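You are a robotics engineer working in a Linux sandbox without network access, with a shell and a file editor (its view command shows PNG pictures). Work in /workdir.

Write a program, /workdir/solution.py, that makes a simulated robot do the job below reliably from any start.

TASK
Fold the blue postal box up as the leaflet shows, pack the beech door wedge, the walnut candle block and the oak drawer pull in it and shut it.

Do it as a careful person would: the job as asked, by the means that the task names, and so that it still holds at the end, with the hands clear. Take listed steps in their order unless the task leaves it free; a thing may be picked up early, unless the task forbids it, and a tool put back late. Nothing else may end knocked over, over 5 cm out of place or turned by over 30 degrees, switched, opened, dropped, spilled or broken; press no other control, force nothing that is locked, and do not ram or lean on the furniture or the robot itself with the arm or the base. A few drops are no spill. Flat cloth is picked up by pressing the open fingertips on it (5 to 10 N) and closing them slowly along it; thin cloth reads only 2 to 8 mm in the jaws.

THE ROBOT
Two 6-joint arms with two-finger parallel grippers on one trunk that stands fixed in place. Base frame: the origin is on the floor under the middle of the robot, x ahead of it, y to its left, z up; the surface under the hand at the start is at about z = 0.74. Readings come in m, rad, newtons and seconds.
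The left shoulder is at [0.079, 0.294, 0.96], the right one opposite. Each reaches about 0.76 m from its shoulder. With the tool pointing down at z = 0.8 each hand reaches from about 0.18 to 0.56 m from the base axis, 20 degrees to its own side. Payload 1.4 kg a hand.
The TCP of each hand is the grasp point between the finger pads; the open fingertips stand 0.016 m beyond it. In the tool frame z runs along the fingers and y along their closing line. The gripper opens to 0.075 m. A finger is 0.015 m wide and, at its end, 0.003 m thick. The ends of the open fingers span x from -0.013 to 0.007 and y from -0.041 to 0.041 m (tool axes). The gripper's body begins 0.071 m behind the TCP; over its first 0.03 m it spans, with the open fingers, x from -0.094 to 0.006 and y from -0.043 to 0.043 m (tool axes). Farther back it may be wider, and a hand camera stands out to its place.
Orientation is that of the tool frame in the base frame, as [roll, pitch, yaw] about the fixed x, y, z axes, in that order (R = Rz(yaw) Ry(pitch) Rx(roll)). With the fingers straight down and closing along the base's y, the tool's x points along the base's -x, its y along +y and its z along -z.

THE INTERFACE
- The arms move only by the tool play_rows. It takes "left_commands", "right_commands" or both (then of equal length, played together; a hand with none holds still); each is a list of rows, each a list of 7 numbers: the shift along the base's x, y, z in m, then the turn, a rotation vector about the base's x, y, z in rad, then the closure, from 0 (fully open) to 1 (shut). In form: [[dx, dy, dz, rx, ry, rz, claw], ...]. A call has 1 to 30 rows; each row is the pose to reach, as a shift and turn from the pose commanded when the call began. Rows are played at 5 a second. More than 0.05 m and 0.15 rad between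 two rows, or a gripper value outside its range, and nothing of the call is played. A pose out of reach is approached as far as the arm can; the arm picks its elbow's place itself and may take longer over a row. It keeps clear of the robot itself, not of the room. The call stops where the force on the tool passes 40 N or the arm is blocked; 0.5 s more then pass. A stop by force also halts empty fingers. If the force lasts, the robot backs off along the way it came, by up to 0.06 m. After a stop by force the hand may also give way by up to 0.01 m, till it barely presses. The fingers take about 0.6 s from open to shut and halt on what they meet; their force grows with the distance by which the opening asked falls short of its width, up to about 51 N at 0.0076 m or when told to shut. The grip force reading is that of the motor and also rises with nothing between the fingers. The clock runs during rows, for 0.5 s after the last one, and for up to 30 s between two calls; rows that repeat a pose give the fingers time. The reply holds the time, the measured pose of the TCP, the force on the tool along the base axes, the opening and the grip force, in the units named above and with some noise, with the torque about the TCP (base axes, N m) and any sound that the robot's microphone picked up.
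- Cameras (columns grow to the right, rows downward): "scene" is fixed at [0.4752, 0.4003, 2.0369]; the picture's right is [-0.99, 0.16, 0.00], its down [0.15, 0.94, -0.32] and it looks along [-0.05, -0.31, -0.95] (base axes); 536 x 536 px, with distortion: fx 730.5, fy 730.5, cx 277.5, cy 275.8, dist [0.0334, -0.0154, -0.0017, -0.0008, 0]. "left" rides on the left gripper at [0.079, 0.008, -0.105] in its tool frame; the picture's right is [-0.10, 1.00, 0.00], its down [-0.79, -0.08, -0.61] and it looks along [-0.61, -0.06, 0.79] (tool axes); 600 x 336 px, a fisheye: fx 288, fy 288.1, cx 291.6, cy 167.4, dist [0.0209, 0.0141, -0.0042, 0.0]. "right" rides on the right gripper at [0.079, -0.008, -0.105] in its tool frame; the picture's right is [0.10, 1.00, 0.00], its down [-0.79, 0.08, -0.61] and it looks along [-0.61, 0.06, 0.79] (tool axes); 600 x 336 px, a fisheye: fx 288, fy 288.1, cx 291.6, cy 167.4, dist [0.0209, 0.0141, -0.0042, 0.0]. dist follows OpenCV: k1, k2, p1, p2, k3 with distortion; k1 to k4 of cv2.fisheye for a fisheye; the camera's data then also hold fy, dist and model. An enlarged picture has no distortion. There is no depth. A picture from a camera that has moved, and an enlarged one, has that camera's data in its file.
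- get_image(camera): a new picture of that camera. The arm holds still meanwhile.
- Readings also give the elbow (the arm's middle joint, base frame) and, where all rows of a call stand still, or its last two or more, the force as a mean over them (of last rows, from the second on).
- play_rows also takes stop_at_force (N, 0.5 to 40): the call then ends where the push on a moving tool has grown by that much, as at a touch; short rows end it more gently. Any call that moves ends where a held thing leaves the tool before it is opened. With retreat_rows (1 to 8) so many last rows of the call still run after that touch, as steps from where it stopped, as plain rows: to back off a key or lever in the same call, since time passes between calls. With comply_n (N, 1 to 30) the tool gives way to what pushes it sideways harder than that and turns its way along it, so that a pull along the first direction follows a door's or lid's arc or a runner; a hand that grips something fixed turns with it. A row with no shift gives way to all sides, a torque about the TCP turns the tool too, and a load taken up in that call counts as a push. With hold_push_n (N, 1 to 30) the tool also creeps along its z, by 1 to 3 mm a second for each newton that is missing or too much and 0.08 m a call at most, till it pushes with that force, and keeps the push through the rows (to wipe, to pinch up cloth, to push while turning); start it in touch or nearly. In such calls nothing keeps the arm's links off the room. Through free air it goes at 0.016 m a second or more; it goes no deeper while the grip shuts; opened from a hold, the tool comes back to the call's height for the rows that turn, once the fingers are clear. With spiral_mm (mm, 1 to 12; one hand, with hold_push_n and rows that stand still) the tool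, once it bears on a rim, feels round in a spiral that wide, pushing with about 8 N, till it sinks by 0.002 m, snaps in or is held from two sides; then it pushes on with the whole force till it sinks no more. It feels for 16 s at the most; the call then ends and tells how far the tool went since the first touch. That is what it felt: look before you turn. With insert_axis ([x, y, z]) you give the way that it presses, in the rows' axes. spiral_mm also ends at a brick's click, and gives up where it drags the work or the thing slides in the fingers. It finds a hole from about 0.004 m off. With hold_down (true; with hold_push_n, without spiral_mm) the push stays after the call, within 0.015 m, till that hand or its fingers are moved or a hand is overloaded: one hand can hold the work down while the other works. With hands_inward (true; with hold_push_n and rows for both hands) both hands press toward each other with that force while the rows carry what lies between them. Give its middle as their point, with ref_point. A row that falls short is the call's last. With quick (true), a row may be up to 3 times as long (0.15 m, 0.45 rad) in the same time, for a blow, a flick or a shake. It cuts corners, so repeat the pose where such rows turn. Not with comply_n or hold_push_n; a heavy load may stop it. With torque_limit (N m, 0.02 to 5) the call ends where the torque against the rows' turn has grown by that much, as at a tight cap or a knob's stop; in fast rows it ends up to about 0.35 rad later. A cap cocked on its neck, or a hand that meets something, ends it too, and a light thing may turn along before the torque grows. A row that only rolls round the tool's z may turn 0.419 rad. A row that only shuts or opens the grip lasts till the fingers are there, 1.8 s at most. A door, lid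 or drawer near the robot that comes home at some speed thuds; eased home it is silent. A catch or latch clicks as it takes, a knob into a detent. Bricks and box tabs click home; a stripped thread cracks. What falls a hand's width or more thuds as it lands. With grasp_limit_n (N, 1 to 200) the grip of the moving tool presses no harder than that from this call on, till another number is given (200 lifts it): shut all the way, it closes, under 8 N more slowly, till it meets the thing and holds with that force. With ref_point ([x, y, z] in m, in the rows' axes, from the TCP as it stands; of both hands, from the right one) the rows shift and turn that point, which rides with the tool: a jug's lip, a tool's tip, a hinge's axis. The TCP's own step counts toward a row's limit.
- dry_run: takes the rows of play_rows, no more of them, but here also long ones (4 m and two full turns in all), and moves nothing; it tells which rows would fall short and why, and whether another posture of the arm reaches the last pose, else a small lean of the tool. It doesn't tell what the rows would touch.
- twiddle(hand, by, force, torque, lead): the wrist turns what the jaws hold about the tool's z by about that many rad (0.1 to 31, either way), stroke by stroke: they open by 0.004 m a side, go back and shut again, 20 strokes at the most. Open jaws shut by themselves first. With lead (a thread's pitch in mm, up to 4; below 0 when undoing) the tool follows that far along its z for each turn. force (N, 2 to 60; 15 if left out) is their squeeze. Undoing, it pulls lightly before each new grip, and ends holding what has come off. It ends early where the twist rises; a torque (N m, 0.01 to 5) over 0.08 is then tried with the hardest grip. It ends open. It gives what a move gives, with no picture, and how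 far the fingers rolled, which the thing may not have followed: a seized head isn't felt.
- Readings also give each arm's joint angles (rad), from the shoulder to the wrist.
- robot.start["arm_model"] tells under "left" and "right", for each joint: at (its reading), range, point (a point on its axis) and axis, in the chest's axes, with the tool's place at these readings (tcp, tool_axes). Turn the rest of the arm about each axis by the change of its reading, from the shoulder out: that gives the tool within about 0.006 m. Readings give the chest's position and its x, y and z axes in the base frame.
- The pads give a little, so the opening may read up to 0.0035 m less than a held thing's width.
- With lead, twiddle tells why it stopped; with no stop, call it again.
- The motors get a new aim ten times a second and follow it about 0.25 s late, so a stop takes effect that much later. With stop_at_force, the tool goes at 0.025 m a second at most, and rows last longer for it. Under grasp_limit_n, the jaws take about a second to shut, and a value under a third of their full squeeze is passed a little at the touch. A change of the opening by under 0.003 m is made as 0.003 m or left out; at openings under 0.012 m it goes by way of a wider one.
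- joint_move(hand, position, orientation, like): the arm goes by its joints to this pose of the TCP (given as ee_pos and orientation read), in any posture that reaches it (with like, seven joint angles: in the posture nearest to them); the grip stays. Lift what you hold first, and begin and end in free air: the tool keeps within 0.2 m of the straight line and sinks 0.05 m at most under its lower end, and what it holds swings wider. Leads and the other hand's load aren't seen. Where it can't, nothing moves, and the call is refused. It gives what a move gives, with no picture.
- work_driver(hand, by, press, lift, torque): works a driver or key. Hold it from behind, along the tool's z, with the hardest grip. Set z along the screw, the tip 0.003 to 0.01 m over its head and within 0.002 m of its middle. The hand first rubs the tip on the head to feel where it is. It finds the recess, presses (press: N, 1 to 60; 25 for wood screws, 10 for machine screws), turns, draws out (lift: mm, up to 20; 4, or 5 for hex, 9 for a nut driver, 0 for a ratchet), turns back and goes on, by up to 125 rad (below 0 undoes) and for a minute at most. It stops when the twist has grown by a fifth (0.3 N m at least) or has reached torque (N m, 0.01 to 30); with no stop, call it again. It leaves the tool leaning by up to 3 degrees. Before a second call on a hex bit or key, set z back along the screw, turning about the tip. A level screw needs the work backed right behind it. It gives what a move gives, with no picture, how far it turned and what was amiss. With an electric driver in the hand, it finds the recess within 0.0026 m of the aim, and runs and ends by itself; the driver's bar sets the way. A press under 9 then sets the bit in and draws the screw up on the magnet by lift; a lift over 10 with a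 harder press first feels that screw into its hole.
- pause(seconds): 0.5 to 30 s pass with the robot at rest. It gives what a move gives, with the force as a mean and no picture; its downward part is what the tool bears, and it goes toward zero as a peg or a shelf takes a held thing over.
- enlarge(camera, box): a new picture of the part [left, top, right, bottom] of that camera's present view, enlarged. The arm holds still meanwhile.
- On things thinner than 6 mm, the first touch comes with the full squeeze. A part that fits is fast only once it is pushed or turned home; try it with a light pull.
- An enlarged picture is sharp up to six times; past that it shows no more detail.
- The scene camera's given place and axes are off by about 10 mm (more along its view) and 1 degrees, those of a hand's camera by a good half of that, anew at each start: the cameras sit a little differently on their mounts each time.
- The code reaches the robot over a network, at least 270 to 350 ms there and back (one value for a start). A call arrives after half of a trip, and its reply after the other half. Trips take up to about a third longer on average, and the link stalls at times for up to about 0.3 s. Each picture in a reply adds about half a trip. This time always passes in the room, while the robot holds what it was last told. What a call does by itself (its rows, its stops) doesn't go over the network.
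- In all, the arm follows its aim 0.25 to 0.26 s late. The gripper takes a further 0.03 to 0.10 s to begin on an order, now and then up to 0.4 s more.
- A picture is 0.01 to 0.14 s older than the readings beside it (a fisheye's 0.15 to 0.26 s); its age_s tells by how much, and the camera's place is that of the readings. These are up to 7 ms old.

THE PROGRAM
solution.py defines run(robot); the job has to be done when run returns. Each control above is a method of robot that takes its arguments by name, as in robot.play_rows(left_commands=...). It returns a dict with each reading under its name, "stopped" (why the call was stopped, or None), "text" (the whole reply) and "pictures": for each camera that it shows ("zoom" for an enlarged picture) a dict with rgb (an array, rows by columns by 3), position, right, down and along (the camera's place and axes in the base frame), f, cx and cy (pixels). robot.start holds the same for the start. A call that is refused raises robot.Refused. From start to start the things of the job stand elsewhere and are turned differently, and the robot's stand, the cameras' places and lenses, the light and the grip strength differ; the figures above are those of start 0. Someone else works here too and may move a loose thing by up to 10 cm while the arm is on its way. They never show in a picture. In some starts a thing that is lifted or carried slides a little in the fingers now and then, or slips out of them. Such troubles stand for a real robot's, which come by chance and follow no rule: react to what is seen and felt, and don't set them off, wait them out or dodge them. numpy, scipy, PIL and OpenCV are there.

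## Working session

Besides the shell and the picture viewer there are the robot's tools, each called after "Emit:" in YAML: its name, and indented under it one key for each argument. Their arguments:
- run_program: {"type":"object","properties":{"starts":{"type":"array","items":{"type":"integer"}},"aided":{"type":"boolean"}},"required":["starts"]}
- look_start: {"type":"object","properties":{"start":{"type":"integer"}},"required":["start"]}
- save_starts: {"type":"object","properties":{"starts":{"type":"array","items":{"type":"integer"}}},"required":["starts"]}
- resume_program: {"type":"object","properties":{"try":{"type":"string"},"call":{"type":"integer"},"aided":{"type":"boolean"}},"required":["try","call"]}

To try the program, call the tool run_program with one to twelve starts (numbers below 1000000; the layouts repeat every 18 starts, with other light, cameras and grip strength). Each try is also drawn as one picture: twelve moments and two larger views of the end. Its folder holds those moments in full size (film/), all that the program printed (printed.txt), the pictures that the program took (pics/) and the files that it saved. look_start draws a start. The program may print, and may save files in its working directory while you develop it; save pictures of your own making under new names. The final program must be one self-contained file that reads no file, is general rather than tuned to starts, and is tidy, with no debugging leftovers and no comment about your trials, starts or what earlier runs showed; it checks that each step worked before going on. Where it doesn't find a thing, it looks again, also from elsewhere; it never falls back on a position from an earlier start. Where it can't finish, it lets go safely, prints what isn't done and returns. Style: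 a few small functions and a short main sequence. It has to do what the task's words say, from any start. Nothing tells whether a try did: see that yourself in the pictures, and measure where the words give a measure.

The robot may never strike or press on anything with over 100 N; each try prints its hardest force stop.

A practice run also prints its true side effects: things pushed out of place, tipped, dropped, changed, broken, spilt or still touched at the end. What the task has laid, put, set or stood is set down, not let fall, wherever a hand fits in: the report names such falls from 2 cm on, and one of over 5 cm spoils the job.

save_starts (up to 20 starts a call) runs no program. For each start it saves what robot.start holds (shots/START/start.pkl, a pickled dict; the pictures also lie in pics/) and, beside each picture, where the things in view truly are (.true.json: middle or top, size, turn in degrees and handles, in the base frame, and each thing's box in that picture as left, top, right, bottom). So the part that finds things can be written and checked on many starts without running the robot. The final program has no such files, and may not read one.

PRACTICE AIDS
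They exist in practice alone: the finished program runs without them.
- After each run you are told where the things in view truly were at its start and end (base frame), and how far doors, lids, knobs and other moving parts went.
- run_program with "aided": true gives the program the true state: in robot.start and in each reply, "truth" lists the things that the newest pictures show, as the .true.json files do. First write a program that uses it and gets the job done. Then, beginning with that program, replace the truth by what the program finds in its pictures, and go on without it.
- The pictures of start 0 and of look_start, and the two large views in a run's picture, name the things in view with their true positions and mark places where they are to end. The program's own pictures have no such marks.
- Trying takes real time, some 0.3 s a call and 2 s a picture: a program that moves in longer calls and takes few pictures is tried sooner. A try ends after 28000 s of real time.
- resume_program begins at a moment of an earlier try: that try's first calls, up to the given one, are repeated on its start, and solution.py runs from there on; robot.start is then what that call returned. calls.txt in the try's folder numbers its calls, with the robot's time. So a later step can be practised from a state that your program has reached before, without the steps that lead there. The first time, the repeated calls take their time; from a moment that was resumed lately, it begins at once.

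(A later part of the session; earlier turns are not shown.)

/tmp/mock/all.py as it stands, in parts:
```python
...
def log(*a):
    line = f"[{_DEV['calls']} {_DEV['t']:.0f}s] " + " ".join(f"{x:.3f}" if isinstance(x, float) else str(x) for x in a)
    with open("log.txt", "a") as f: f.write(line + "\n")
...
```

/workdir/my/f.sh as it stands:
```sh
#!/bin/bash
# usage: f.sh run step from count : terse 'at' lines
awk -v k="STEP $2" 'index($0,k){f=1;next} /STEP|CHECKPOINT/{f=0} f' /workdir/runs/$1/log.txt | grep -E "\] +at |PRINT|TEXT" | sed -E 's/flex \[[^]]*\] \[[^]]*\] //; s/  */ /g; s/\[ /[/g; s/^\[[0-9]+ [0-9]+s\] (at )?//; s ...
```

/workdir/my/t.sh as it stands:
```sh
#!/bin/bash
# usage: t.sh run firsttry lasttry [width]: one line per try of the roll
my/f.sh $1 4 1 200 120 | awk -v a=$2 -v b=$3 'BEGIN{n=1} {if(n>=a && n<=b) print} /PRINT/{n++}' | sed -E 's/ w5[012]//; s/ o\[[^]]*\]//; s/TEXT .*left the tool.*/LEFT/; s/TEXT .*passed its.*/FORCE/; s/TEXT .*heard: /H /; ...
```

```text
start 24: the program ran to its end; ended at 1242 s after 559 calls; force stops 1, the hardest at 40 N; side effects: none; picture: runs/070_start24/film.png
truly, at the start (base frame, m): blue postal box middle [0.357, -0.019, 0.741], turned 153.0 degrees; beech door wedge middle [0.608, 0.043, 0.754], turned 100.0 degrees; blue postal box inside top [0.356, -0.02, 0.743], turned 153.0 degrees; walnut candle block middle [0.675, -0.045, 0.754], turned 155.0 degrees; oak drawer pull middle [0.562, 0.226, 0.754], turned 47.0 degrees; blue postal box right front ear middle [0.305, 0.128, 0.741], turned to -0.0 degrees (shut 90.0, open 0.0); blue postal box back wall middle [0.308, -0.115, 0.741], turned to -0.0 degrees (shut 90.0, open 0.0); blue postal box left back ear middle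 [0.409, -0.165, 0.741], turned to 0.0 degrees (shut 90.0, open 0.0); blue postal box front wall middle [0.405, 0.077, 0.741], turned to -0.0 degrees (shut 90.0, open 0.0); blue postal box wall top middle [0.418, 0.103, 0.741], turned to -0.0 degrees (shut 90.0, open 0.0); blue postal box right side middle [0.256, 0.032, 0.741], turned to 0.0 degrees (shut 90.0, open 0.0); blue postal box lid middle [0.262, -0.206, 0.741], turned to 0.0 degrees (shut 90.0, open 0.0); blue postal box right back ear middle [0.209, -0.064, 0.741], turned to 0.0 degrees (shut 90.0, open 0.0); blue postal box inner wall middle [0.431, 0.128, 0.741], turned to -0.0 degrees (shut 90.0, open 0.0); blue postal box left side middle [0.457, -0.069, 0.741], turned to 0.0 degrees (shut 90.0, open 0.0); blue postal box left lid wing middle [0.352, -0.254, 0.741], turned to 0.0 degrees (shut 90.0, open 0.0)
truly, at the end (base frame, m): blue postal box middle [0.406, 0.034, 0.741], turned 179.0 degrees; box leaflet middle [0.547, -0.325, 0.873], turned -130.0 degrees
truly, parts that move: blue postal box right front ear turns from 90 (shut) to 0 (open) degrees: -0 at the start, -8.6 to 157.3 on the way, 89.6 at the end; blue postal box back wall turns from 90 (shut) to 0 (open) degrees: -0 at the start, -0.4 to 90.5 on the way, 87.7 at the end; blue postal box left back ear turns from 90 (shut) to 0 (open) degrees: 0 at the start, -4 to 142.4 on the way, 89.5 at the end; blue postal box front wall turns from 90 (shut) to 0 (open) degrees: -0 at the start, -0 to 92.1 on the way, 89.5 at the end; blue postal box wall top turns from 90 (shut) to 0 (open) degrees: -0 at the start, -0.1 to 97.2 on the way, 80.9 at the end; blue postal box right side turns from 90 (shut) to 0 (open) degrees: 0 at the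 start, 0 to 138.8 on the way, 90.1 at the end; blue postal box lid turns from 90 (shut) to 0 (open) degrees: 0 at the start, -1.1 to 94.8 on the way, 94.8 at the end; blue postal box right back ear turns from 90 (shut) to 0 (open) degrees: 0 at the start, -8.6 to 157.2 on the way, 89.5 at the end

start 27: the program ran to its end; ended at 1006 s after 481 calls; force stops 1, the hardest at 40 N; side effects: none; picture: runs/070_start27/film.png
truly, at the start (base frame, m): blue postal box middle [0.363, -0.183, 0.741], turned -146.0 degrees; beech door wedge middle [0.443, 0.173, 0.754], turned 166.0 degrees; blue postal box inside top [0.364, -0.185, 0.743], turned -146.0 degrees; walnut candle block middle [0.563, -0.005, 0.754], turned -55.0 degrees; oak drawer pull middle [0.343, 0.07, 0.754], turned -169.0 degrees; blue postal box right side middle [0.271, -0.247, 0.741], turned to -0.0 degrees (shut 90.0, open 0.0); blue postal box right back ear middle [0.331, -0.335, 0.741], turned to 0.0 degrees (shut 90.0, open 0.0); blue postal box back wall middle [0.424, -0.272, 0.741], turned to -0.0 degrees (shut 90.0, open 0.0); blue postal box left front ear middle [0.395, -0.031, 0.741], turned to -0.0 degrees (shut 90.0, open 0.0); blue postal box inner wall middle [0.27, -0.047, 0.741], turned to -0.0 degrees (shut 90.0, open 0.0); blue postal box right front ear middle [0.21, -0.158, 0.741], turned to -0.0 degrees (shut 90.0, open 0.0); blue postal box front wall middle [0.303, -0.095, 0.741], turned to -0.0 degrees (shut 90.0, open 0.0); blue postal box wall top middle [0.286, -0.071, 0.741], turned to -0.0 degrees (shut 90.0, open 0.0); blue postal box left side middle [0.456, -0.12, 0.741], turned to 0.0 degrees (shut 90.0, open 0.0); blue postal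 box left back ear middle [0.516, -0.208, 0.741], turned to 0.0 degrees (shut 90.0, open 0.0); blue postal box right lid wing middle [0.4, -0.416, 0.741], turned to 0.0 degrees (shut 90.0, open 0.0)
truly, at the end (base frame, m): blue postal box middle [0.387, -0.112, 0.741], turned -158.0 degrees; beech door wedge middle [0.443, 0.173, 0.754], turned 166.0 degrees; blue postal box inside top [0.387, -0.113, 0.743], turned -158.0 degrees; walnut candle block middle [0.563, -0.005, 0.754], turned -55.0 degrees; oak drawer pull middle [0.343, 0.07, 0.754], turned -169.0 degrees; blue postal box right back ear middle [0.358, -0.209, 0.772], turned to 88.3 degrees (shut 90.0, open 0.0); blue postal box back wall middle [0.427, -0.211, 0.741], turned to 0.0 degrees (shut 90.0, open 0.0); blue postal box left back ear middle [0.473, -0.16, 0.771], turned to 92.3 degrees (shut 90.0, open 0.0); blue postal box inner wall middle [0.333, 0.019, 0.78], turned to 55.0 degrees (shut 90.0, open 0.0); blue postal box left front ear middle [0.413, -0.015, 0.771], turned to 88.0 degrees (shut 90.0, open 0.0); blue postal box right front ear middle [0.298, -0.061, 0.772], turned to 84.8 degrees (shut 90.0, open 0.0); blue postal box front wall middle [0.346, -0.013, 0.747], turned to 12.4 degrees (shut 90.0, open 0.0); blue postal box wall top middle [0.335, 0.013, 0.754], turned to 12.8 degrees (shut 90.0, open 0.0); blue postal box lid middle [0.466, -0.305, 0.741], turned to 0.0 degrees (shut 90.0, open 0.0); blue postal box right side middle [0.302, -0.146, 0.767], turned to 79.9 degrees (shut 90.0, open 0.0); blue postal box left side middle [0.47, -0.078, 0.767], turned to 82.5 degrees (shut 90.0, open 0.0)
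truly, parts that move: blue postal box right side turns from 90 (shut) to 0 (open) degrees: -0 at the start, -0 to 134.2 on the way, 79.9 at the end; blue postal box right back ear turns from 90 (shut) to 0 (open) degrees: 0 at the start, -0.2 to 155.6 on the way, 88.3 at the end; blue postal box back wall turns from 90 (shut) to 0 (open) degrees: -0 at the start, -1.3 to 4.5 on the way, 0 at the end; blue postal box left front ear turns from 90 (shut) to 0 (open) degrees: -0 at the start, -7.3 to 156.4 on the way, 88 at the end; blue postal box inner wall turns from 90 (shut) to 0 (open) degrees: -0 at the start, -1.6 to 129.5 on the way, 55 at the end; blue postal box right front ear turns from 90 (shut) to 0 (open) degrees: -0 at the start, -0.2 to 155.5 on the way, 84.8 at the end; blue postal box front wall turns from 90 (shut) to 0 (open) degrees: -0 at the start, -0.8 to 92.4 on the way, 12.4 at the end; blue postal box wall top turns from 90 (shut) to 0 (open) degrees: -0 at the start, -0.2 to 63.5 on the way, 12.8 at the end

start 28: the program ran to its end; ended at 879 s after 397 calls; force stops 2, the hardest at 40 N; side effects: none; picture: runs/070_start28/film.png
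truly, at the start (base frame, m): blue postal box middle [0.39, -0.125, 0.741], turned 150.0 degrees; beech door wedge middle [0.502, 0.155, 0.754], turned 41.0 degrees; blue postal box inside top [0.389, -0.126, 0.743], turned 150.0 degrees; walnut candle block middle [0.701, 0.004, 0.754], turned 159.0 degrees; oak drawer pull middle [0.554, 0.083, 0.754], turned -35.0 degrees; blue postal box back wall middle [0.336, -0.218, 0.741], turned to -0.0 degrees (shut 90.0, open 0.0); blue postal box right side middle [0.293, -0.069, 0.741], turned to 0.0 degrees (shut 90.0, open 0.0); blue postal box right back ear middle [0.24, -0.161, 0.741], turned to 0.0 degrees (shut 90.0, open 0.0); blue postal box left side middle [0.487, -0.181, 0.741], turned to 0.0 degrees (shut 90.0, open 0.0); blue postal box left back ear middle [0.434, -0.273, 0.741], turned to 0.0 degrees (shut 90.0, open 0.0); blue postal box front wall middle [0.443, -0.032, 0.741], turned to -0.0 degrees (shut 90.0, open 0.0); blue postal box lid middle [0.286, -0.306, 0.741], turned to 0.0 degrees (shut 90.0, open 0.0); blue postal box wall top middle [0.458, -0.007, 0.741], turned to -0.0 degrees (shut 90.0, open 0.0); blue postal box right front ear middle [0.346, 0.024, 0.741], turned to -0.0 degrees (shut 90.0, open 0.0); blue postal box right lid wing middle [0.196, -0.258, 0.741], turned to 0.0 degrees (shut 90.0, open 0.0); blue postal box left front ear middle [0.541, -0.087, 0.741], turned to -0.0 degrees (shut 90.0, open 0.0)
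truly, at the end (base frame, m): blue postal box middle [0.431, -0.108, 0.742], turned 136.0 degrees; beech door wedge middle [0.502, 0.155, 0.754], turned 41.0 degrees; blue postal box inside top [0.43, -0.109, 0.743], turned 136.0 degrees; walnut candle block middle [0.701, 0.004, 0.754], turned 159.0 degrees; oak drawer pull middle [0.54, 0.009, 0.754], turned -30.0 degrees; blue postal box left back ear middle [0.42, -0.21, 0.771], turned to 83.8 degrees (shut 90.0, open 0.0); blue postal box back wall middle [0.357, -0.186, 0.742], turned to -0.0 degrees (shut 90.0, open 0.0); blue postal box inner wall middle [0.521, -0.014, 0.784], turned to 59.0 degrees (shut 90.0, open 0.0); blue postal box right front ear middle [0.44, -0.01, 0.771], turned to 92.5 degrees (shut 90.0, open 0.0); blue postal box front wall middle [0.504, -0.031, 0.748], turned to 15.2 degrees (shut 90.0, open 0.0); blue postal box left front ear middle [0.529, -0.094, 0.771], turned to 90.5 degrees (shut 90.0, open 0.0); blue postal box lid middle [0.287, -0.26, 0.741], turned to 0.0 degrees (shut 90.0, open 0.0); blue postal box wall top middle [0.523, -0.012, 0.757], turned to 29.4 degrees (shut 90.0, open 0.0); blue postal box right back ear middle [0.332, -0.122, 0.771], turned to 89.7 degrees (shut 90.0, open 0.0); blue postal box left lid wing middle [0.358, -0.332, 0.742], turned to 0.2 degrees (shut 90.0, open 0.0); blue postal box right side middle [0.366, -0.046, 0.767], turned to 82.0 degrees (shut 90.0, open 0.0)
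truly, parts that move: blue postal box back wall turns from 90 (shut) to 0 (open) degrees: -0 at the start, -0.6 to 5.5 on the way, -0 at the end; blue postal box right side turns from 90 (shut) to 0 (open) degrees: 0 at the start, 0 to 138.5 on the way, 82 at the end; blue postal box right back ear turns from 90 (shut) to 0 (open) degrees: 0 at the start, -8.1 to 153.1 on the way, 89.7 at the end; blue postal box left side turns from 90 (shut) to 0 (open) degrees: 0 at the start, 0 to 138.4 on the way, 81.5 at the end; blue postal box left back ear turns from 90 (shut) to 0 (open) degrees: 0 at the start, -7.9 to 143.5 on the way, 83.8 at the end; blue postal box front wall turns from 90 (shut) to 0 (open) degrees: -0 at the start, -0.6 to 93.1 on the way, 15.2 at the end; blue postal box lid turns from 90 (shut) to 0 (open) degrees: 0 at the start, -0.2 to 2.8 on the way, 0 at the end; blue postal box wall top turns from 90 (shut) to 0 (open) degrees: -0 at the start, -0.2 to 68.3 on the way, 29.4 at the end

start 29: the program ran to its end; ended at 1348 s after 596 calls; force stops 0; side effects: none; picture: runs/070_start29/film.png
truly, at the start (base frame, m): blue postal box middle [0.445, -0.078, 0.741], turned 125.0 degrees; beech door wedge middle [0.728, 0.017, 0.754], turned 66.0 degrees; blue postal box inside top [0.444, -0.079, 0.743], turned 125.0 degrees; walnut candle block middle [0.68, 0.112, 0.754], turned 52.0 degrees; oak drawer pull middle [0.784, 0.237, 0.754], turned 160.0 degrees; blue postal box back wall middle [0.357, -0.139, 0.741], turned to -0.0 degrees (shut 90.0, open 0.0); blue postal box lid middle [0.273, -0.197, 0.741], turned to 0.0 degrees (shut 90.0, open 0.0); blue postal box right back ear middle [0.294, -0.046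, 0.741], turned to 0.0 degrees (shut 90.0, open 0.0); blue postal box right lid wing middle [0.213, -0.115, 0.741], turned to 0.0 degrees (shut 90.0, open 0.0); blue postal box right front ear middle [0.47, 0.075, 0.741], turned to -0.0 degrees (shut 90.0, open 0.0); blue postal box left back ear middle [0.421, -0.231, 0.741], turned to 0.0 degrees (shut 90.0, open 0.0); blue postal box left lid wing middle [0.328, -0.282, 0.741], turned to 0.0 degrees (shut 90.0, open 0.0); blue postal box right side middle [0.382, 0.015, 0.741], turned to 0.0 degrees (shut 90.0, open 0.0); blue postal box lid flap middle [0.193, -0.252, 0.741], turned to 0.0 degrees (shut 90.0, open 0.0); blue postal box left side middle [0.509, -0.17, 0.741], turned to 0.0 degrees (shut 90.0, open 0.0); blue postal box front wall middle [0.534, -0.017, 0.741], turned to -0.0 degrees (shut 90.0, open 0.0)
truly, at the end (base frame, m): blue postal box middle [0.38, -0.094, 0.741], turned 175.0 degrees; blue postal box inside top [0.38, -0.095, 0.743], turned 175.0 degrees; blue postal box right back ear middle [0.315, -0.167, 0.767], turned to 89.6 degrees (shut 90.0, open 0.0); blue postal box back wall middle [0.373, -0.176, 0.767], turned to 87.7 degrees (shut 90.0, open 0.0); blue postal box left back ear middle [0.431, -0.177, 0.767], turned to 89.5 degrees (shut 90.0, open 0.0); blue postal box lid middle [0.38, -0.101, 0.789], turned to 94.8 degrees (shut 90.0, open 0.0); blue postal box right lid wing middle [0.299, -0.091, 0.769], turned to 91.2 degrees (shut 90.0, open 0.0)
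truly, parts that move: blue postal box back wall turns from 90 (shut) to 0 (open) degrees: -0 at the start, -1.5 to 90.5 on the way, 87.7 at the end; blue postal box lid turns from 90 (shut) to 0 (open) degrees: 0 at the start, -0.7 to 94.8 on the way, 94.8 at the end; blue postal box right back ear turns from 90 (shut) to 0 (open) degrees: 0 at the start, -5.5 to 156.8 on the way, 89.6 at the end; blue postal box right lid wing turns from 90 (shut) to 0 (open) degrees: 0 at the start, 0 to 156.3 on the way, 91.2 at the end; blue postal box right front ear turns from 90 (shut) to 0 (open) degrees: -0 at the start, -5.5 to 157.9 on the way, 89.6 at the end; blue postal box left back ear turns from 90 (shut) to 0 (open) degrees: 0 at the start, -4.4 to 143 on the way, 89.5 at the end; blue postal box left lid wing turns from 90 (shut) to 0 (open) degrees: 0 at the start, 0 to 158.8 on the way, 93.7 at the end; blue postal box right side turns from 90 (shut) to 0 (open) degrees: 0 at the start, 0 to 137.3 on the way, 88.9 at the end

start 30: the program ran to its end; ended at 919 s after 447 calls; force stops 0; side effects: none; picture: runs/070_start30/film.png
truly, at the start (base frame, m): blue postal box middle [0.518, -0.247, 0.741], turned 163.0 degrees; beech door wedge middle [0.759, -0.153, 0.754], turned 9.0 degrees; blue postal box inside top [0.518, -0.249, 0.743], turned 163.0 degrees; walnut candle block middle [0.694, -0.04, 0.754], turned -117.0 degrees; oak drawer pull middle [0.542, 0.056, 0.754], turned -92.0 degrees; blue postal box right side middle [0.411, -0.214, 0.741], turned to 0.0 degrees (shut 90.0, open 0.0); blue postal box right back ear middle [0.379, -0.316, 0.741], turned to 0.0 degrees (shut 90.0, open 0.0); blue postal box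 right front ear middle [0.443, -0.111, 0.741], turned to -0.0 degrees (shut 90.0, open 0.0); blue postal box back wall middle [0.486, -0.35, 0.741], turned to -0.0 degrees (shut 90.0, open 0.0); blue postal box right lid wing middle [0.358, -0.42, 0.741], turned to 0.0 degrees (shut 90.0, open 0.0); blue postal box front wall middle [0.55, -0.145, 0.741], turned to -0.0 degrees (shut 90.0, open 0.0); blue postal box wall top middle [0.559, -0.117, 0.741], turned to -0.0 degrees (shut 90.0, open 0.0); blue postal box lid middle [0.456, -0.447, 0.741], turned to 0.0 degrees (shut 90.0, open 0.0); blue postal box inner wall middle [0.567, -0.09, 0.741], turned to -0.0 degrees (shut 90.0, open 0.0); blue postal box left side middle [0.625, -0.281, 0.741], turned to 0.0 degrees (shut 90.0, open 0.0); blue postal box left back ear middle [0.593, -0.383, 0.741], turned to 0.0 degrees (shut 90.0, open 0.0)
truly, at the end (base frame, m): blue postal box middle [0.454, -0.151, 0.741], turned 172.0 degrees; beech door wedge middle [0.759, -0.153, 0.754], turned 9.0 degrees; blue postal box inside top [0.453, -0.153, 0.743], turned 172.0 degrees; walnut candle block middle [0.694, -0.04, 0.754], turned -117.0 degrees; oak drawer pull middle [0.542, 0.056, 0.754], turned -92.0 degrees; blue postal box back wall middle [0.439, -0.258, 0.741], turned to -0.0 degrees (shut 90.0, open 0.0); blue postal box inner wall middle [0.471, -0.026, 0.781], turned to 71.2 degrees (shut 90.0, open 0.0); blue postal box right back ear middle [0.381, -0.219, 0.771], turned to 91.7 degrees (shut 90.0, open 0.0); blue postal box right front ear middle [0.403, -0.064, 0.772], turned to 86.7 degrees (shut 90.0, open 0.0); blue postal box left back ear middle [0.504, -0.236, 0.771], turned to 91.7 degrees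 (shut 90.0, open 0.0); blue postal box front wall middle [0.468, -0.046, 0.747], turned to 13.0 degrees (shut 90.0, open 0.0); blue postal box left front ear middle [0.525, -0.082, 0.771], turned to 89.7 degrees (shut 90.0, open 0.0); blue postal box wall top middle [0.472, -0.019, 0.755], turned to 29.3 degrees (shut 90.0, open 0.0); blue postal box lid middle [0.425, -0.359, 0.742], turned to 0.0 degrees (shut 90.0, open 0.0); blue postal box right side middle [0.364, -0.139, 0.767], turned to 80.2 degrees (shut 90.0, open 0.0); blue postal box right lid wing middle [0.324, -0.348, 0.742], turned to 0.2 degrees (shut 90.0, open 0.0)
truly, parts that move: blue postal box right side turns from 90 (shut) to 0 (open) degrees: 0 at the start, 0 to 134.5 on the way, 80.2 at the end; blue postal box right back ear turns from 90 (shut) to 0 (open) degrees: 0 at the start, -0.6 to 156.9 on the way, 91.7 at the end; blue postal box right front ear turns from 90 (shut) to 0 (open) degrees: -0 at the start, -0.6 to 156.9 on the way, 86.7 at the end; blue postal box back wall turns from 90 (shut) to 0 (open) degrees: -0 at the start, -0.7 to 4.9 on the way, -0 at the end; blue postal box right lid wing turns from 90 (shut) to 0 (open) degrees: 0 at the start, 0 to 0.2 on the way, 0.2 at the end; blue postal box front wall turns from 90 (shut) to 0 (open) degrees: -0 at the start, -0.3 to 91.8 on the way, 13 at the end; blue postal box wall top turns from 90 (shut) to 0 (open) degrees: -0 at the start, -0.1 to 60.7 on the way, 29.3 at the end; blue postal box lid turns from 90 (shut) to 0 (open) degrees: 0 at the start, -0.3 to 0.2 on the way, 0 at the end

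start 31: the program ran to its end; ended at 1334 s after 605 calls; force stops 2, the hardest at 40 N; side effects: none; picture: runs/070_start31/film.png
truly, at the start (base frame, m): blue postal box middle [0.347, -0.127, 0.741], turned 121.0 degrees; beech door wedge middle [0.519, 0.201, 0.754], turned 113.0 degrees; blue postal box inside top [0.345, -0.128, 0.743], turned 121.0 degrees; walnut candle block middle [0.481, 0.086, 0.754], turned -85.0 degrees; oak drawer pull middle [0.661, 0.005, 0.754], turned -148.0 degrees; blue postal box right front ear middle [0.382, 0.024, 0.741], turned to -0.0 degrees (shut 90.0, open 0.0); blue postal box right side middle [0.29, -0.03, 0.741], turned to 0.0 degrees (shut 90.0, open 0.0); blue postal box right back ear middle [0.198, -0.085, 0.741], turned to 0.0 degrees (shut 90.0, open 0.0); blue postal box back wall middle [0.254, -0.182, 0.741], turned to -0.0 degrees (shut 90.0, open 0.0); blue postal box right lid wing middle [0.112, -0.147, 0.741], turned to 0.0 degrees (shut 90.0, open 0.0); blue postal box lid middle [0.167, -0.233, 0.741], turned to 0.0 degrees (shut 90.0, open 0.0); blue postal box front wall middle [0.439, -0.072, 0.741], turned to -0.0 degrees (shut 90.0, open 0.0); blue postal box wall top middle [0.464, -0.058, 0.741], turned to -0.0 degrees (shut 90.0, open 0.0); blue postal box inner wall middle [0.489, -0.043, 0.741], turned to -0.0 degrees (shut 90.0, open 0.0); blue postal box left side middle [0.404, -0.224, 0.741], turned to 0.0 degrees (shut 90.0, open 0.0); blue postal box left back ear middle [0.312, -0.278, 0.741], turned to 0.0 degrees (shut 90.0, open 0.0)
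truly, at the end (base frame, m): blue postal box middle [0.401, 0.133, 0.741], turned 178.0 degrees; beech door wedge middle [0.358, 0.135, 0.757], turned 88.0 degrees; blue postal box inside top [0.401, 0.131, 0.743], turned 178.0 degrees; walnut candle block middle [0.406, 0.096, 0.757], turned 179.0 degrees; oak drawer pull middle [0.448, 0.125, 0.757], turned 89.0 degrees; box leaflet middle [0.619, -0.311, 0.873], turned -151.0 degrees
truly, parts that move: blue postal box right front ear turns from 90 (shut) to 0 (open) degrees: -0 at the start, -6.5 to 157.7 on the way, 89.6 at the end; blue postal box right side turns from 90 (shut) to 0 (open) degrees: 0 at the start, 0 to 137.8 on the way, 90 at the end; blue postal box right back ear turns from 90 (shut) to 0 (open) degrees: 0 at the start, -6.5 to 157.1 on the way, 92.3 at the end; blue postal box back wall turns from 90 (shut) to 0 (open) degrees: -0 at the start, -2.9 to 90.8 on the way, 48.7 at the end; blue postal box right lid wing turns from 90 (shut) to 0 (open) degrees: 0 at the start, 0 to 159.9 on the way, 94.6 at the end; blue postal box lid turns from 90 (shut) to 0 (open) degrees: 0 at the start, -0.5 to 40.8 on the way, 19.8 at the end; blue postal box front wall turns from 90 (shut) to 0 (open) degrees: -0 at the start, -0.4 to 91.6 on the way, 89.5 at the end; blue postal box wall top turns from 90 (shut) to 0 (open) degrees: -0 at the start, -0.4 to 97.5 on the way, 80.6 at the end

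start 32: the program ran to its end; ended at 1282 s after 571 calls; force stops 1, the hardest at 40 N; side effects: none; picture: runs/070_start32/film.png
truly, at the start (base frame, m): blue postal box middle [0.352, -0.131, 0.741], turned 130.0 degrees; beech door wedge middle [0.511, 0.159, 0.754], turned -44.0 degrees; blue postal box inside top [0.35, -0.132, 0.743], turned 130.0 degrees; walnut candle block middle [0.419, 0.092, 0.754], turned -6.0 degrees; oak drawer pull middle [0.583, -0.023, 0.754], turned 82.0 degrees; blue postal box back wall middle [0.269, -0.2, 0.741], turned to -0.0 degrees (shut 90.0, open 0.0); blue postal box right side middle [0.28, -0.045, 0.741], turned to 0.0 degrees (shut 90.0, open 0.0); blue postal box right back ear middle [0.198, -0.114, 0.741], turned to 0.0 degrees (shut 90.0, open 0.0); blue postal box front wall middle [0.434, -0.063, 0.741], turned to -0.0 degrees (shut 90.0, open 0.0); blue postal box left side middle [0.424, -0.217, 0.741], turned to 0.0 degrees (shut 90.0, open 0.0); blue postal box right front ear middle [0.363, 0.024, 0.741], turned to -0.0 degrees (shut 90.0, open 0.0); blue postal box left back ear middle [0.342, -0.286, 0.741], turned to 0.0 degrees (shut 90.0, open 0.0); blue postal box wall top middle [0.456, -0.044, 0.741], turned to -0.0 degrees (shut 90.0, open 0.0); blue postal box lid middle [0.191, -0.265, 0.741], turned to 0.0 degrees (shut 90.0, open 0.0); blue postal box right lid wing middle [0.123, -0.189, 0.741], turned to 0.0 degrees (shut 90.0, open 0.0); blue postal box inner wall middle [0.478, -0.026, 0.741], turned to -0.0 degrees (shut 90.0, open 0.0)
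truly, at the end (base frame, m): blue postal box middle [0.351, -0.27, 0.741], turned -14.0 degrees; beech door wedge middle [0.313, -0.259, 0.757], turned -103.0 degrees; blue postal box inside top [0.351, -0.268, 0.743], turned -14.0 degrees; walnut candle block middle [0.368, -0.236, 0.757], turned 77.0 degrees; oak drawer pull middle [0.398, -0.283, 0.757], turned 75.0 degrees; blue postal box wall top middle [0.332, -0.346, 0.793], turned to 80.4 degrees (shut 90.0, open 0.0); blue postal box front wall middle [0.331, -0.349, 0.767], turned to 89.5 degrees (shut 90.0, open 0.0); blue postal box inner wall middle [0.333, -0.342, 0.768], turned to 98.7 degrees (shut 90.0, open 0.0); blue postal box lid flap middle [0.334, -0.338, 0.765], turned to 85.0 degrees (shut 90.0, open 0.0); blue postal box right front ear middle [0.387, -0.36, 0.767], turned to 89.6 degrees (shut 90.0, open 0.0); blue postal box lid middle [0.352, -0.263, 0.789], turned to 94.8 degrees (shut 90.0, open 0.0); blue postal box left side middle [0.267, -0.249, 0.767], turned to 89.8 degrees (shut 90.0, open 0.0); blue postal box left lid wing middle [0.274, -0.246, 0.769], turned to 93.9 degrees (shut 90.0, open 0.0); blue postal box right lid wing middle [0.43, -0.285, 0.769], turned to 93.0 degrees (shut 90.0, open 0.0); blue postal box right side middle [0.435, -0.291, 0.767], turned to 89.9 degrees (shut 90.0, open 0.0); blue postal box left back ear middle [0.313, -0.18, 0.767], turned to 89.5 degrees (shut 90.0, open 0.0)
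truly, parts that move: blue postal box back wall turns from 90 (shut) to 0 (open) degrees: -0 at the start, -1.5 to 90.6 on the way, 87.7 at the end; blue postal box right side turns from 90 (shut) to 0 (open) degrees: 0 at the start, 0 to 137.8 on the way, 89.9 at the end; blue postal box right back ear turns from 90 (shut) to 0 (open) degrees: 0 at the start, -6.5 to 155.3 on the way, 89.5 at the end; blue postal box front wall turns from 90 (shut) to 0 (open) degrees: -0 at the start, -0.9 to 91.4 on the way, 89.5 at the end; blue postal box left side turns from 90 (shut) to 0 (open) degrees: 0 at the start, 0 to 139.8 on the way, 89.8 at the end; blue postal box right front ear turns from 90 (shut) to 0 (open) degrees: -0 at the start, -6.6 to 157.6 on the way, 89.6 at the end; blue postal box left back ear turns from 90 (shut) to 0 (open) degrees: 0 at the start, -10.8 to 157.7 on the way, 89.5 at the end; blue postal box wall top turns from 90 (shut) to 0 (open) degrees: -0 at the start, -0.1 to 97.2 on the way, 80.4 at the end

start 34: the program ran to its end; ended at 1148 s after 535 calls; force stops 0; side effects: none; picture: runs/070_start34/film.png
truly, at the start (base frame, m): blue postal box middle [0.416, -0.118, 0.741], turned 143.0 degrees; beech door wedge middle [0.653, -0.133, 0.754], turned -117.0 degrees; blue postal box inside top [0.415, -0.119, 0.743], turned 143.0 degrees; walnut candle block middle [0.668, 0.026, 0.754], turned 0.0 degrees; oak drawer pull middle [0.567, 0.131, 0.754], turned -4.0 degrees; blue postal box back wall middle [0.351, -0.203, 0.741], turned to -0.0 degrees (shut 90.0, open 0.0); blue postal box right front ear middle [0.392, 0.035, 0.741], turned to -0.0 degrees (shut 90.0, open 0.0); blue postal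 box lid middle [0.289, -0.284, 0.741], turned to 0.0 degrees (shut 90.0, open 0.0); blue postal box right back ear middle [0.262, -0.135, 0.741], turned to 0.0 degrees (shut 90.0, open 0.0); blue postal box left back ear middle [0.44, -0.271, 0.741], turned to 0.0 degrees (shut 90.0, open 0.0); blue postal box right lid wing middle [0.206, -0.225, 0.741], turned to 0.0 degrees (shut 90.0, open 0.0); blue postal box left lid wing middle [0.368, -0.349, 0.741], turned to 0.0 degrees (shut 90.0, open 0.0); blue postal box right side middle [0.327, -0.05, 0.741], turned to 0.0 degrees (shut 90.0, open 0.0); blue postal box left side middle [0.505, -0.186, 0.741], turned to 0.0 degrees (shut 90.0, open 0.0); blue postal box lid flap middle [0.23, -0.362, 0.741], turned to 0.0 degrees (shut 90.0, open 0.0); blue postal box wall top middle [0.499, -0.01, 0.741], turned to -0.0 degrees (shut 90.0, open 0.0)
truly, at the end (base frame, m): blue postal box middle [0.483, -0.032, 0.741], turned 171.0 degrees; blue postal box inside top [0.483, -0.034, 0.743], turned 171.0 degrees
truly, parts that move: blue postal box back wall turns from 90 (shut) to 0 (open) degrees: -0 at the start, -1.3 to 90.6 on the way, 87.7 at the end; blue postal box right front ear turns from 90 (shut) to 0 (open) degrees: -0 at the start, -4.5 to 157.2 on the way, 89.6 at the end; blue postal box lid turns from 90 (shut) to 0 (open) degrees: 0 at the start, -1.1 to 94.8 on the way, 94.8 at the end; blue postal box right back ear turns from 90 (shut) to 0 (open) degrees: 0 at the start, -4.5 to 158.2 on the way, 89.5 at the end; blue postal box left back ear turns from 90 (shut) to 0 (open) degrees: 0 at the start, -5.5 to 157.5 on the way, 89.5 at the end; blue postal box right lid wing turns from 90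 (shut) to 0 (open) degrees: 0 at the start, 0 to 156.2 on the way, 92.4 at the end; blue postal box left lid wing turns from 90 (shut) to 0 (open) degrees: 0 at the start, 0 to 158.9 on the way, 92.6 at the end; blue postal box right side turns from 90 (shut) to 0 (open) degrees: 0 at the start, 0 to 136.8 on the way, 90.2 at the end

start 35: the program ran to its end; ended at 1211 s after 571 calls; force stops 1, the hardest at 40 N; side effects: none; picture: runs/070_start35/film.png
truly, at the start (base frame, m): blue postal box middle [0.345, -0.17, 0.741], turned 138.0 degrees; beech door wedge middle [0.683, -0.159, 0.754], turned 18.0 degrees; blue postal box inside top [0.344, -0.171, 0.743], turned 138.0 degrees; walnut candle block middle [0.635, -0.013, 0.754], turned 158.0 degrees; oak drawer pull middle [0.592, 0.133, 0.754], turned -166.0 degrees; blue postal box back wall middle [0.273, -0.25, 0.741], turned to -0.0 degrees (shut 90.0, open 0.0); blue postal box left side middle [0.428, -0.245, 0.741], turned to 0.0 degrees (shut 90.0, open 0.0); blue postal box left back ear middle [0.356, -0.324, 0.741], turned to 0.0 degrees (shut 90.0, open 0.0); blue postal box right side middle [0.262, -0.095, 0.741], turned to 0.0 degrees (shut 90.0, open 0.0); blue postal box right back ear middle [0.19, -0.174, 0.741], turned to 0.0 degrees (shut 90.0, open 0.0); blue postal box front wall middle [0.417, -0.09, 0.741], turned to -0.0 degrees (shut 90.0, open 0.0); blue postal box lid middle [0.205, -0.325, 0.741], turned to 0.0 degrees (shut 90.0, open 0.0); blue postal box left front ear middle [0.5, -0.165, 0.741], turned to -0.0 degrees (shut 90.0, open 0.0); blue postal box wall top middle [0.436, -0.069, 0.741], turned to -0.0 degrees (shut 90.0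, open 0.0); blue postal box left lid wing middle [0.278, -0.396, 0.741], turned to 0.0 degrees (shut 90.0, open 0.0); blue postal box right front ear middle [0.334, -0.015, 0.741], turned to -0.0 degrees (shut 90.0, open 0.0)
truly, at the end (base frame, m): blue postal box middle [0.467, -0.084, 0.741], turned 180.0 degrees; blue postal box inside top [0.467, -0.086, 0.743], turned 180.0 degrees; blue postal box right back ear middle [0.408, -0.162, 0.767], turned to 89.5 degrees (shut 90.0, open 0.0); blue postal box back wall middle [0.466, -0.167, 0.767], turned to 87.7 degrees (shut 90.0, open 0.0); box leaflet middle [0.663, -0.42, 0.873], turned -130.0 degrees
truly, parts that move: blue postal box back wall turns from 90 (shut) to 0 (open) degrees: -0 at the start, -1.3 to 90.5 on the way, 87.7 at the end; blue postal box left side turns from 90 (shut) to 0 (open) degrees: 0 at the start, 0 to 138.9 on the way, 88.9 at the end; blue postal box left back ear turns from 90 (shut) to 0 (open) degrees: 0 at the start, -8.8 to 157.2 on the way, 89.5 at the end; blue postal box right side turns from 90 (shut) to 0 (open) degrees: 0 at the start, 0 to 136.7 on the way, 90.2 at the end; blue postal box right back ear turns from 90 (shut) to 0 (open) degrees: 0 at the start, -4.4 to 158.2 on the way, 89.5 at the end; blue postal box front wall turns from 90 (shut) to 0 (open) degrees: -0 at the start, -0.5 to 92.5 on the way, 89.5 at the end; blue postal box lid turns from 90 (shut) to 0 (open) degrees: 0 at the start, -0.6 to 94.8 on the way, 94.8 at the end; blue postal box left front ear turns from 90 (shut) to 0 (open) degrees: -0 at the start, -8.8 to 151.6 on the way, 89.6 at the end
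```

```bash
cd /workdir; cat > my/ov.sh <<'E'
#!/bin/bash
for d in $(ls -d /workdir/runs/$1_start* | sort -V); do echo "== ${d##*start}: $(grep -E 'CHECKPOINT|PRINT|FAILED|Error' $d/log.txt | sed -E 's/.*CHECKPOINT ([0-9]+) call ([0-9]+).*/\1:\2/; s/.*PRINT (the |a )?(.{12}).*/!\2/; s/.*FAILED.*/FAILED/' | tr '\n' ' ' | cut -c1-260)"; done
E
chmod +x my/ov.sh; my/ov.sh 070; for s in 20 40 24 27 28 29 30 31 32 34 35; do echo "== $s"; my/t.sh 070_start$s 1 1 800; done
```

```text
== 19: 0:55 1:116 2:197 !front wall d !front wall d !front wall d !front wall d !front wall d FAILED 
== 20: 0:56 1:136 2:214 3:235 !inner wall's !inner wall's !inner wall's !inner wall's !inner wall's FAILED 
== 24: 0:56 1:138 2:206 3:228 4:270 5:379 6:412 7:430 8:448 9:511 10:553 
== 27: 0:54 !panel doesn' 1:167 2:228 !front wall d 3:261 !inner wall's !inner wall's !inner wall's !inner wall's !inner wall's FAILED 
== 28: 0:54 1:119 2:181 3:201 !inner wall's !inner wall's !inner wall's !inner wall's !inner wall's FAILED 
== 29: 0:55 1:126 2:219 3:246 4:287 5:399 6:432 7:491 8:521 9:560 10:590 
== 30: 0:54 1:145 2:214 3:241 !inner wall's !inner wall's !inner wall's !inner wall's !inner wall's FAILED 
== 31: 0:55 1:117 2:196 3:231 4:270 !panel doesn' !panel doesn' 5:443 6:477 7:510 8:528 9:546 !box isn't to !hands have n !hands have n !hands have n !hands have n FAILED 
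== 32: 0:55 1:135 2:265 3:299 4:336 5:448 6:481 7:499 8:517 9:535 10:565 
== 34: 0:55 1:131 2:224 3:252 4:294 5:400 6:433 7:451 8:470 9:499 10:529 
== 35: 0:55 1:164 2:242 3:274 4:313 5:421 6:454 7:472 8:504 9:535 10:565 
== 40: 0:55 1:142 !box has been 2:262 3:282 4:322 5:450 6:486 7:504 8:523 9:541 10:571 
== 20
-101,95 F0 w45 f84 r17 i6|-78,87 F3 f93 r26 i12 e113 e107|-68,70 F5 r53 i13 e112 e108|-64,66 F7 w40 f92 r56 i15 e105 s81 e106|-61,57 F11 w30 r60 i26 s84 e106 s84 e107|-62,55 F18 w28 r64 i23|-65,56 F13 w28 f88 r68 i21 s85 e102 e104|-74,69 F-2 w22 f84 r52 i15 s82 e93 e91|-72,70 F1 w22 f87 r50 i14|-71,58 F7 w38 f91 r64 i21 s85 e98 s85 e98|-77,54 F12 r63 i31|-81,41 F8 r76 i50 s88 e94 s88 e94|-72,24 F6 w29 f88 r88 i60 s89 e90 s89 e90|-69,15 F5 w29 f89 r92 i62|-77,20 F-8 w9 f90 r67 i112 s90|-78,13 F12 w8 r69 i110|-79,94 F-4 w70 f52 r50 i63 s84 e88 s89? e88|

== 40
-104,96 F-1 w45 f86 r6 i6 e89|-81,88 F1 f93 r18 i13 e106 e113|-69,73 F5 f92 r44 s80 e105 s82 e111|-63,61 F9 w40 r59 i14 s82 e104 e104|-62,53 F9 w30 f88 r72 i15 s85 e102 s85 e102|-72,48 F14 w28 f75 r95 i8 s90 e89 s90 e89|-71,49 F11 w28 r96|-70,72 F-3 w21 f79 r67 i3 s81 s83|-69,72 F0 w21|-67,60 F6 w38 f82 r76 i8 s84 e95 s85 e90|-75,50 F6 f80 r90 i10 s89 s89 e89|-75,45 F10 f79 r93 i12 s90 s90|-74,41 F14 f80 r87 i23 s91 e90|-72,38 F16 w33 f83 r82 i38 s92 e94|-76,11 F6 w29 f89 r97 i63 s90 e90|-69,12 F3 w29 r96 i57|-78,18 F-8 w8 f90 r66 i113 s89 s89|-78,10 F10 w9 r69 i110|H click, click']|-85,91 F-3 w70 r80 i98|

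== 24
-93,95 F0 w45 f84 r24 i6|-73,81 F3 f92 r36 i11 s82 e106 e100|-67,66 F8 r58 i13 e102 s82 e104|-65,63 F8 w40 r60 i14 s83|-64,56 F9 w30 f90 r72 s86 e101 s85|-69,52 F16 w27 f81 r90 i8 s88 e91 s88 e93|-70,51 F14 w27 f79 r93 s89 e89 s89 e91|-72,71 F-4 w22 f81 r66 i4 s83 s82|-70,72 F-4 w19 f80 r65|-67,66 F8 w38 f86 i11 e92 e96|-71,53 F6 f87 r87 i9 s88 e94 s89 e99|-73,45 F8 f86 r94 i13 s90 e92 s92 e97|-67,44 F14 w35 i16 e91 e96|-68,40 F17 w34 r91 i25 e90 e95|-72,11 F6 w30 f89 r97 i61 s90 e90|-67,11 F3 w30 i57|-77,18 F-8 w8 f90 r68 i111 s89 s88|-76,11 F11 w9 r75 i105 s89|H click, click']|TEXT ["left hand out of reach, approached as far as the arm can: row 1 (row 1: the arm can't take that pose from this po|-79,93 F-4 w70 r79 i99|

== 27
-90,94 F-1 w45 f84 r30 i5|-73,75 F1 f92 r46 i10 e102 e106|-70,67 F4 r58 i13 s81 e106|-66,65 F6 w40 i14 s82 e105 e105|-61,57 F11 w30 r56 i32 s83 e106 s83 e104|-62,56 F10 w28 r58 i30 s84 s84 e105|-62,56 F12 w27 r59 i28|-73,71 F-2 w22 f87 r44 i18 s80 e93 s83 e92|-72,72 F1 w19 r43 e92 s82|-71,62 F8 w38 f91 r53 i28 s82 e99 e99|-77,53 F12 r45 i56 s83 e97 s83 e97|-78,50 F11 i64 s84 e96 s84 e96|-76,38 F5 r51 i78 s85 e94 s85 e94|-70,27 F6 w29 f89 r56 i91 s86 e90 s86 e90|-69,19 F6 w29 f90 r58 i94 s87 e91 s87 e91|-78,20 F-8 w8 r59 i119 s88 e90 s88 e90|-78,17 F11 w9 r60 i119|-84,92 F-4 w70 f52 r33 i71 s80 e88 e88|

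== 28
-96,98 F-3 w44 f91 r9 i5 e91|-74,80 F6 w48 f93 r35 i13 e110 e110|-68,67 F7 w49 r57 e107 e107|-67,66 F8 w40 f92 e106 e106|-64,61 F12 w30 r60 i17 s82 s82|-62,54 F16 w27 r57 i30 s84 s83|-63,54 F16 w27 r58 s84|-73,73 F-3 w22 f90 r42 i17 s83 e94 e93|-74,73 F-3 w22 f89 e93 e92|-70,60 F8 w38 f91 r57 i25 e98 s83 e98|-76,56 F10 i34 s84 s84|-77,54 F11 i38|-77,42 F8 r58 i64 s86 e94 s86 e94|-74,28 F6 w28 f88 r67 i82 s87 e90 s87 e90|-70,16 F5 w29 i88 e89 e89|-80,21 F-8 w8 f90 r66 i113 s88 e90 s88 e90|-79,12 F11 w9 r65 i114|-79,94 F-4 w70 f52 r38 i68 s83 e88 e88|

== 29
-93,95 F0 w45 f82 r29 i6|-71,78 F2 w49 f92 r42 i11 e103 e103|-67,66 F7 r56 i14 e104 e104|-64,64 F6 w40 r58 e103 e103|-62,55 F11 w30 r57 i32 s84 s84|-64,54 F10 w27 f91 r58 i31|-65,54 F10 w27 f90 r60 e102 e101|-78,71 F-1 w22 f84 r42 i18 s82 e93 e90|-73,77 F0 w22 f83|-65,60 F7 w38 f91 r53 i31 s83 e98 s83 e98|-73,53 F5 f87 r61 i35 s84 e93 s84 e93|-76,38 F6 f86 r75 i47 s87 e89 s87 e89|LEFT|-70,30 F1 w29 f88 r88 i53 s89 e90 s89 e90|-69,22 F6 w29 f89 r96 i50 s90 e91 s90 e91|-69,8 F6 w29 r97 i59|-78,11 F-9 w8 f90 r67 i112 s88 e90 s88 e90|-78,5 F9 w9 r72 i107|-87,94 F-4 w70 r79 i99|H click, click']|-74,70 F-4 w4 r80 i98|

== 30
-88,97 F0 w45 f82 r37 i5|-71,79 F1 f92 r44 i12 e99 e101|-69,75 F6 r45 i19 e100|-64,65 F7 w40 i33 s81 e98 e99|-59,59 F5 w31 f91 r49 i36 s82 s82|-61,58 F11 w28 r50 i35 e99|-62,58 F11 w28 f90 r52 i33 e98 e98|-76,73 F-2 w22 f84 r41 i24 s80 e91 e91|-72,73 F1 w22 f87|-68,62 F9 w38 f91 r48 i36 s82 e98 e98|-76,52 F10 r39 i66 e95 e95|-78,47 F10 f90 r42 i75 s83 e93 s83 e93|-70,35 F7 w33 f88 r43 i90 s84 e90 s84 e90|-71,31 F9 w28 f89 r43 i100 s85 s85|-69,22 F5 w30 r46 i103 s86 s86|-68,13 F5 w30 r46 i106|-79,11 F-10 w8 f90 r57 i121 s88 s88|-78,5 F8 w9 r59 i119|-79,95 F-4 w70 f52 r34 i70 s80 e88 e88|

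== 31
-94,95 F-1 w45 f83 r28 i6|-75,80 F3 f92 r40 i10 e100 e103|-69,65 F7 r59 i14 s83 e102 s83|-66,62 F8 w40 f91 r62 i16 s84 s84 e101|-64,54 F9 w30 r68 i22 s86 s86|-64,54 F16 w27 r69 i21|-64,53 F18 w27 r70 i20|-74,72 F-3 w22 f87 r49 i11 s82 e93 s84 e92|-71,71 F0 w22 f88|-69,60 F5 w38 f91 r65 i18 s85 e99 s85 e98|-74,51 F7 f89 r77 i23 s87 e96 s87 e95|-76,41 F7 f87 r95 s90 e90 s90 e90|-73,39 F9 w30 f88 r97 i28|-73,27 F7 w27 r98 i49|-69,14 F6 w29 f89 r97 i57|-77,23 F-7 w9 f90 r72 i107 s89 s89|-78,12 F10 w9 r75 i104|H click, click']|-89,93 F-4 w70 r80 i98|

== 32
-88,91 F0 w44 f82 r41 i5|-68,72 F2 f91 r56 i10 e99 e100|-64,61 F8 w40 i27 s83 e99|-61,58 F12 w30 r62 i25 s84 s84|-67,55 F15 w27 f83 r75 i20 s86 e90 s86 e89|-68,55 F19 w27 r78 i18 e89|-69,72 F-4 w22 f84 r55 i14 s82 e91 s84|-68,74 F-4 w22 r54|-67,60 F6 w38 f86 r68 i21 s85 e93 s85 e92|-74,52 F6 f84 r78 i26 s87 e89 s87 e89|-75,43 F6 f85 r88 i28 s90 s90|-74,34 F8 w32 f88 r91 i48 e90 e90|-69,18 F8 w30 f89 r97 i54|-79,22 F-9 w8 f90 r68 i112 s89 s89|-81,17 F11 w9 r72 i107|H click, click']|-87,96 F-4 w70 r80 i99|

== 34
-91,95 F-2 w45 f84 r29 i6|-71,81 F4 f92 r40 i10 e100 e100|-66,67 F6 r56 i14 s82 e102 s82 e102|-62,61 F8 w40 f91 r65 i15 s84 s84|-62,57 F4 w30 f87 r72 i17 s85 e100 s85 e98|-69,52 F9 w27 f76 r89 i13 s88 e89 s88 e88|-68,51 F11 w27 r91 i12 s89 s89|-72,72 F-2 w22 f79 r65 i7 s82 s82|-70,76 F2 w22 f77 r64 i6|-65,62 F7 w37 f82 r75 i12 s84 e96 s84 e95|-77,51 F4 f77 r92 i14 s90 e93 s90 e90|-76,49 F10 r91 i15|-77,47 F12 r90 i17|-76,40 F12 f80 r72 i48 s92 e94 s91 e92|-73,9 F4 w29 f89 r94 i63 s90 e90 s90 e90|-69,10 F2 w30 i60|-79,18 F-8 w9 f90 r67 i112 s88 s89|-79,8 F12 w9 r75 i105 s89|H click, click']|TEXT ["left hand out of reach, approached as far as the arm can: row 1 (row 1: the arm can't take that pose from this po|-85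,92 F-4 w70 r79 i99|

== 35
-93,95 F0 w45 f82 r31 i6|-74,78 F1 f92 r43 i10 e105 e104|-70,69 F4 r55 i13 e106 e105|-68,66 F6 w40 i15 e104 e104|-63,59 F11 w30 r53 i29 s82 e103 s82 e103|-63,56 F11 w27 r54 i32 s83 s83|-63,56 F12 w27 r56 i31 e104 e104|-69,70 F-1 w22 f89 r46 i21 s82 e94 e92|-69,70 F2 w22 f88 r45 e91|-71,56 F9 w38 f91 r56 i34 s84 e98 s84 e98|-80,46 F8 f90 r54 i59 s85 e94 s85 e94|-73,29 F4 w34 f88 r76 i65 s88 e89 s88 e89|-69,17 F4 w31 r85 s89 e90 s89 e90|-77,23 F-7 w8 f90 r71 i109 s88|-79,14 F11 w9 r74 i105 s89 s88|-88,95 F-4 w70 r75 i103|H click, click']|-77,70 F-4 w2 r80 i98|
```

```bash
cd /workdir && for s in 20 27 28 30 35 40 24; do echo "== $s"; awk '/STEP 4/{f=1} f&&/PRINT|CHECKPOINT/{exit} f' runs/070_start$s/log.txt | grep -E "BEND|PRESS| at " | head -19 | tail -15 | sed -E 's/.*at \[.*off.*F \[ *(-?[0-9]+) +(-?[0-9]+) +(-?[0-9]+)\].*/F(\2,\3)/; s/.*(BEND|PRESS).*place *\[ *(-?[0-9]+)\. +(-?[0-9]+)\.\] offset \[ *(-?[0-9]+)\. +(-?[0-9]+)\.\]/p(\2,\3) o(\4,\5)|/' | tr '\n' ' '; echo; done; for s in 20 40 24 27 29 31 32 34 35; do echo "$s: $(grep LIMIT runs/070_start$s/log.txt | head -4 | sed -E 's/.*LIMIT //; s/ (side|back|front ?E|lid|wing|box)[^ ]*//g; s/rim=/r/; s/inner=/i/' | tr '\n' '|')"; done; awk '/STEP 4/{f=1} f&&/PRINT|CHECKPOINT/{exit} f' runs/068_start7/log.txt | grep -E "PRESS" | cut -c10-
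```

```text
== 20
F(-6,5) p(-39,68) o(7,1)| F(-5,7) p(-17,63) o(9,-1)| F(3,11) p(-21,54) o(13,-2)| F(4,18) p(-20,52) o(16,-4)| F(6,13) p(-16,53) o(17,-7)| F(-1,-2) p(-7,66) o(11,-5)| F(-7,1) p(-9,67) o(8,-4)| F(-1,7) 
== 27
F(-10,4) p(-37,64) o(4,3)| F(-12,6) p(-15,62) o(4,2)| F(3,11) p(-20,54) o(8,1)| F(9,10) p(-19,52) o(10,-2)| F(10,12) p(-19,53) o(13,-5)| F(-1,-2) p(-9,68) o(9,-4)| F(-14,1) p(-9,68) o(6,-3)| F(-1,8) 
== 28
F(-2,7) p(-38,64) o(6,4)| F(-1,8) p(-15,61) o(5,3)| F(-1,12) p(-18,56) o(7,1)| F(1,16) p(-20,50) o(11,0)| F(2,16) p(-19,50) o(13,-1)| F(-1,-3) p(-8,68) o(8,-0)| F(-1,-3) p(-8,69) o(4,0)| F(-1,8) 
== 30
F(-7,6) p(-38,71) o(5,-2)| F(-8,7) p(-18,60) o(6,-2)| F(10,5) p(-22,55) o(12,-3)| F(9,11) p(-21,53) o(16,-6)| F(6,11) p(-19,53) o(19,-9)| F(0,-2) p(-6,69) o(12,-9)| F(-12,1) p(-10,68) o(9,-8)| F(-1,9) 
== 35
F(-7,4) p(-37,66) o(4,2)| F(-11,6) p(-14,63) o(4,0)| F(-2,11) p(-18,56) o(6,-1)| F(8,11) p(-19,53) o(9,-4)| F(8,12) p(-19,53) o(12,-7)| F(0,-1) p(-13,67) o(10,-6)| F(-11,2) p(-12,67) o(9,-4)| F(4,9) 
== 40
F(-5,5) p(-39,72) o(8,-0)| F(1,9) p(-19,59) o(10,0)| F(4,9) p(-19,52) o(13,1)| F(2,14) p(-9,46) o(9,2)| F(-4,11) p(-11,47) o(6,3)| F(-1,-3) p(-12,71) o(4,2)| F(-6,0) p(-13,71) o(3,1)| F(1,6) 
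== 24
F(0,8) p(-40,64) o(6,1)| F(-1,8) p(-17,60) o(7,1)| F(2,9) p(-18,53) o(9,1)| F(1,16) p(-13,49) o(8,0)| F(-4,14) p(-11,48) o(5,0)| F(-3,-4) p(-10,68) o(2,1)| F(-2,-4) p(-11,69) o(-0,2)| F(-2,8) 
20: 6 w8.5 -37, -173.0, 0)|4 w8.5 |2.500 w8.5 |1 w8.5 |
40: 6 w9.2 r75.7 i104.6|4 w9.2 r77.3 i103.0|2.500 w9.2 r78.5 i101.9|1 w9.6 r80.2 i100.2|
24: 6 w9.2 r76.6 i103.7|4 w9.4 r79.8 i100.6|2.500 w9.4 r80.2 i100.2|1 w9.4 |
27: 6 w9.0 r60.7 i118.8|4 w9.0 |2.500 w9.0 |1 w9.4 |
29: 6 w9.2 r74.5 i105.7|4 w9.3 r77.2 i103.1|2.500 w9.3 r78.6 i101.7|1 w9.3 r79.4 i101.0|
31: 6 w9.2 r80.2 i100.2|4 w9.2 |2.500 w9.2 |1 w9.2 r80.3 i100.1|
32: 6 w9.3 r80.4 i100.0|4 w9.3 |2.500 w9.3 |1 w9.3 |
34: 6 w9.5 r78.8 i101.5|4 w9.5 r79.8 i100.6|2.500 w9.5 r80.2 i100.2|1 w9.5 |
35: 6 w9.4 r75.3 i104.9|4 w9.4 r75.8 i104.5|2.500 w9.4 r76.1 i104.1|1 w9.4 r76.3 i104.0|
]    PRESS place [-36.  62.] out -35 offset [5. 2.]
]    PRESS place [-35.  62.] out -35 offset [ 7. -0.]
]    PRESS place [-35.  61.] out -32 offset [ 8. -4.]
]    PRESS place [-35.  59.] out -32 offset [11. -6.]
]    PRESS place [-35.  57.] out -32 offset [13. -9.]
]    PRESS place [-35.  56.] out -32 offset [ 15. -12.]
]    PRESS place [-35.  54.] out -32 offset [ 18. -14.]
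]    PRESS place [-35.  52.] out -32 offset [ 21. -17.]
]    PRESS place [-27.  44.] out -32 offset [ 24. -20.]
```

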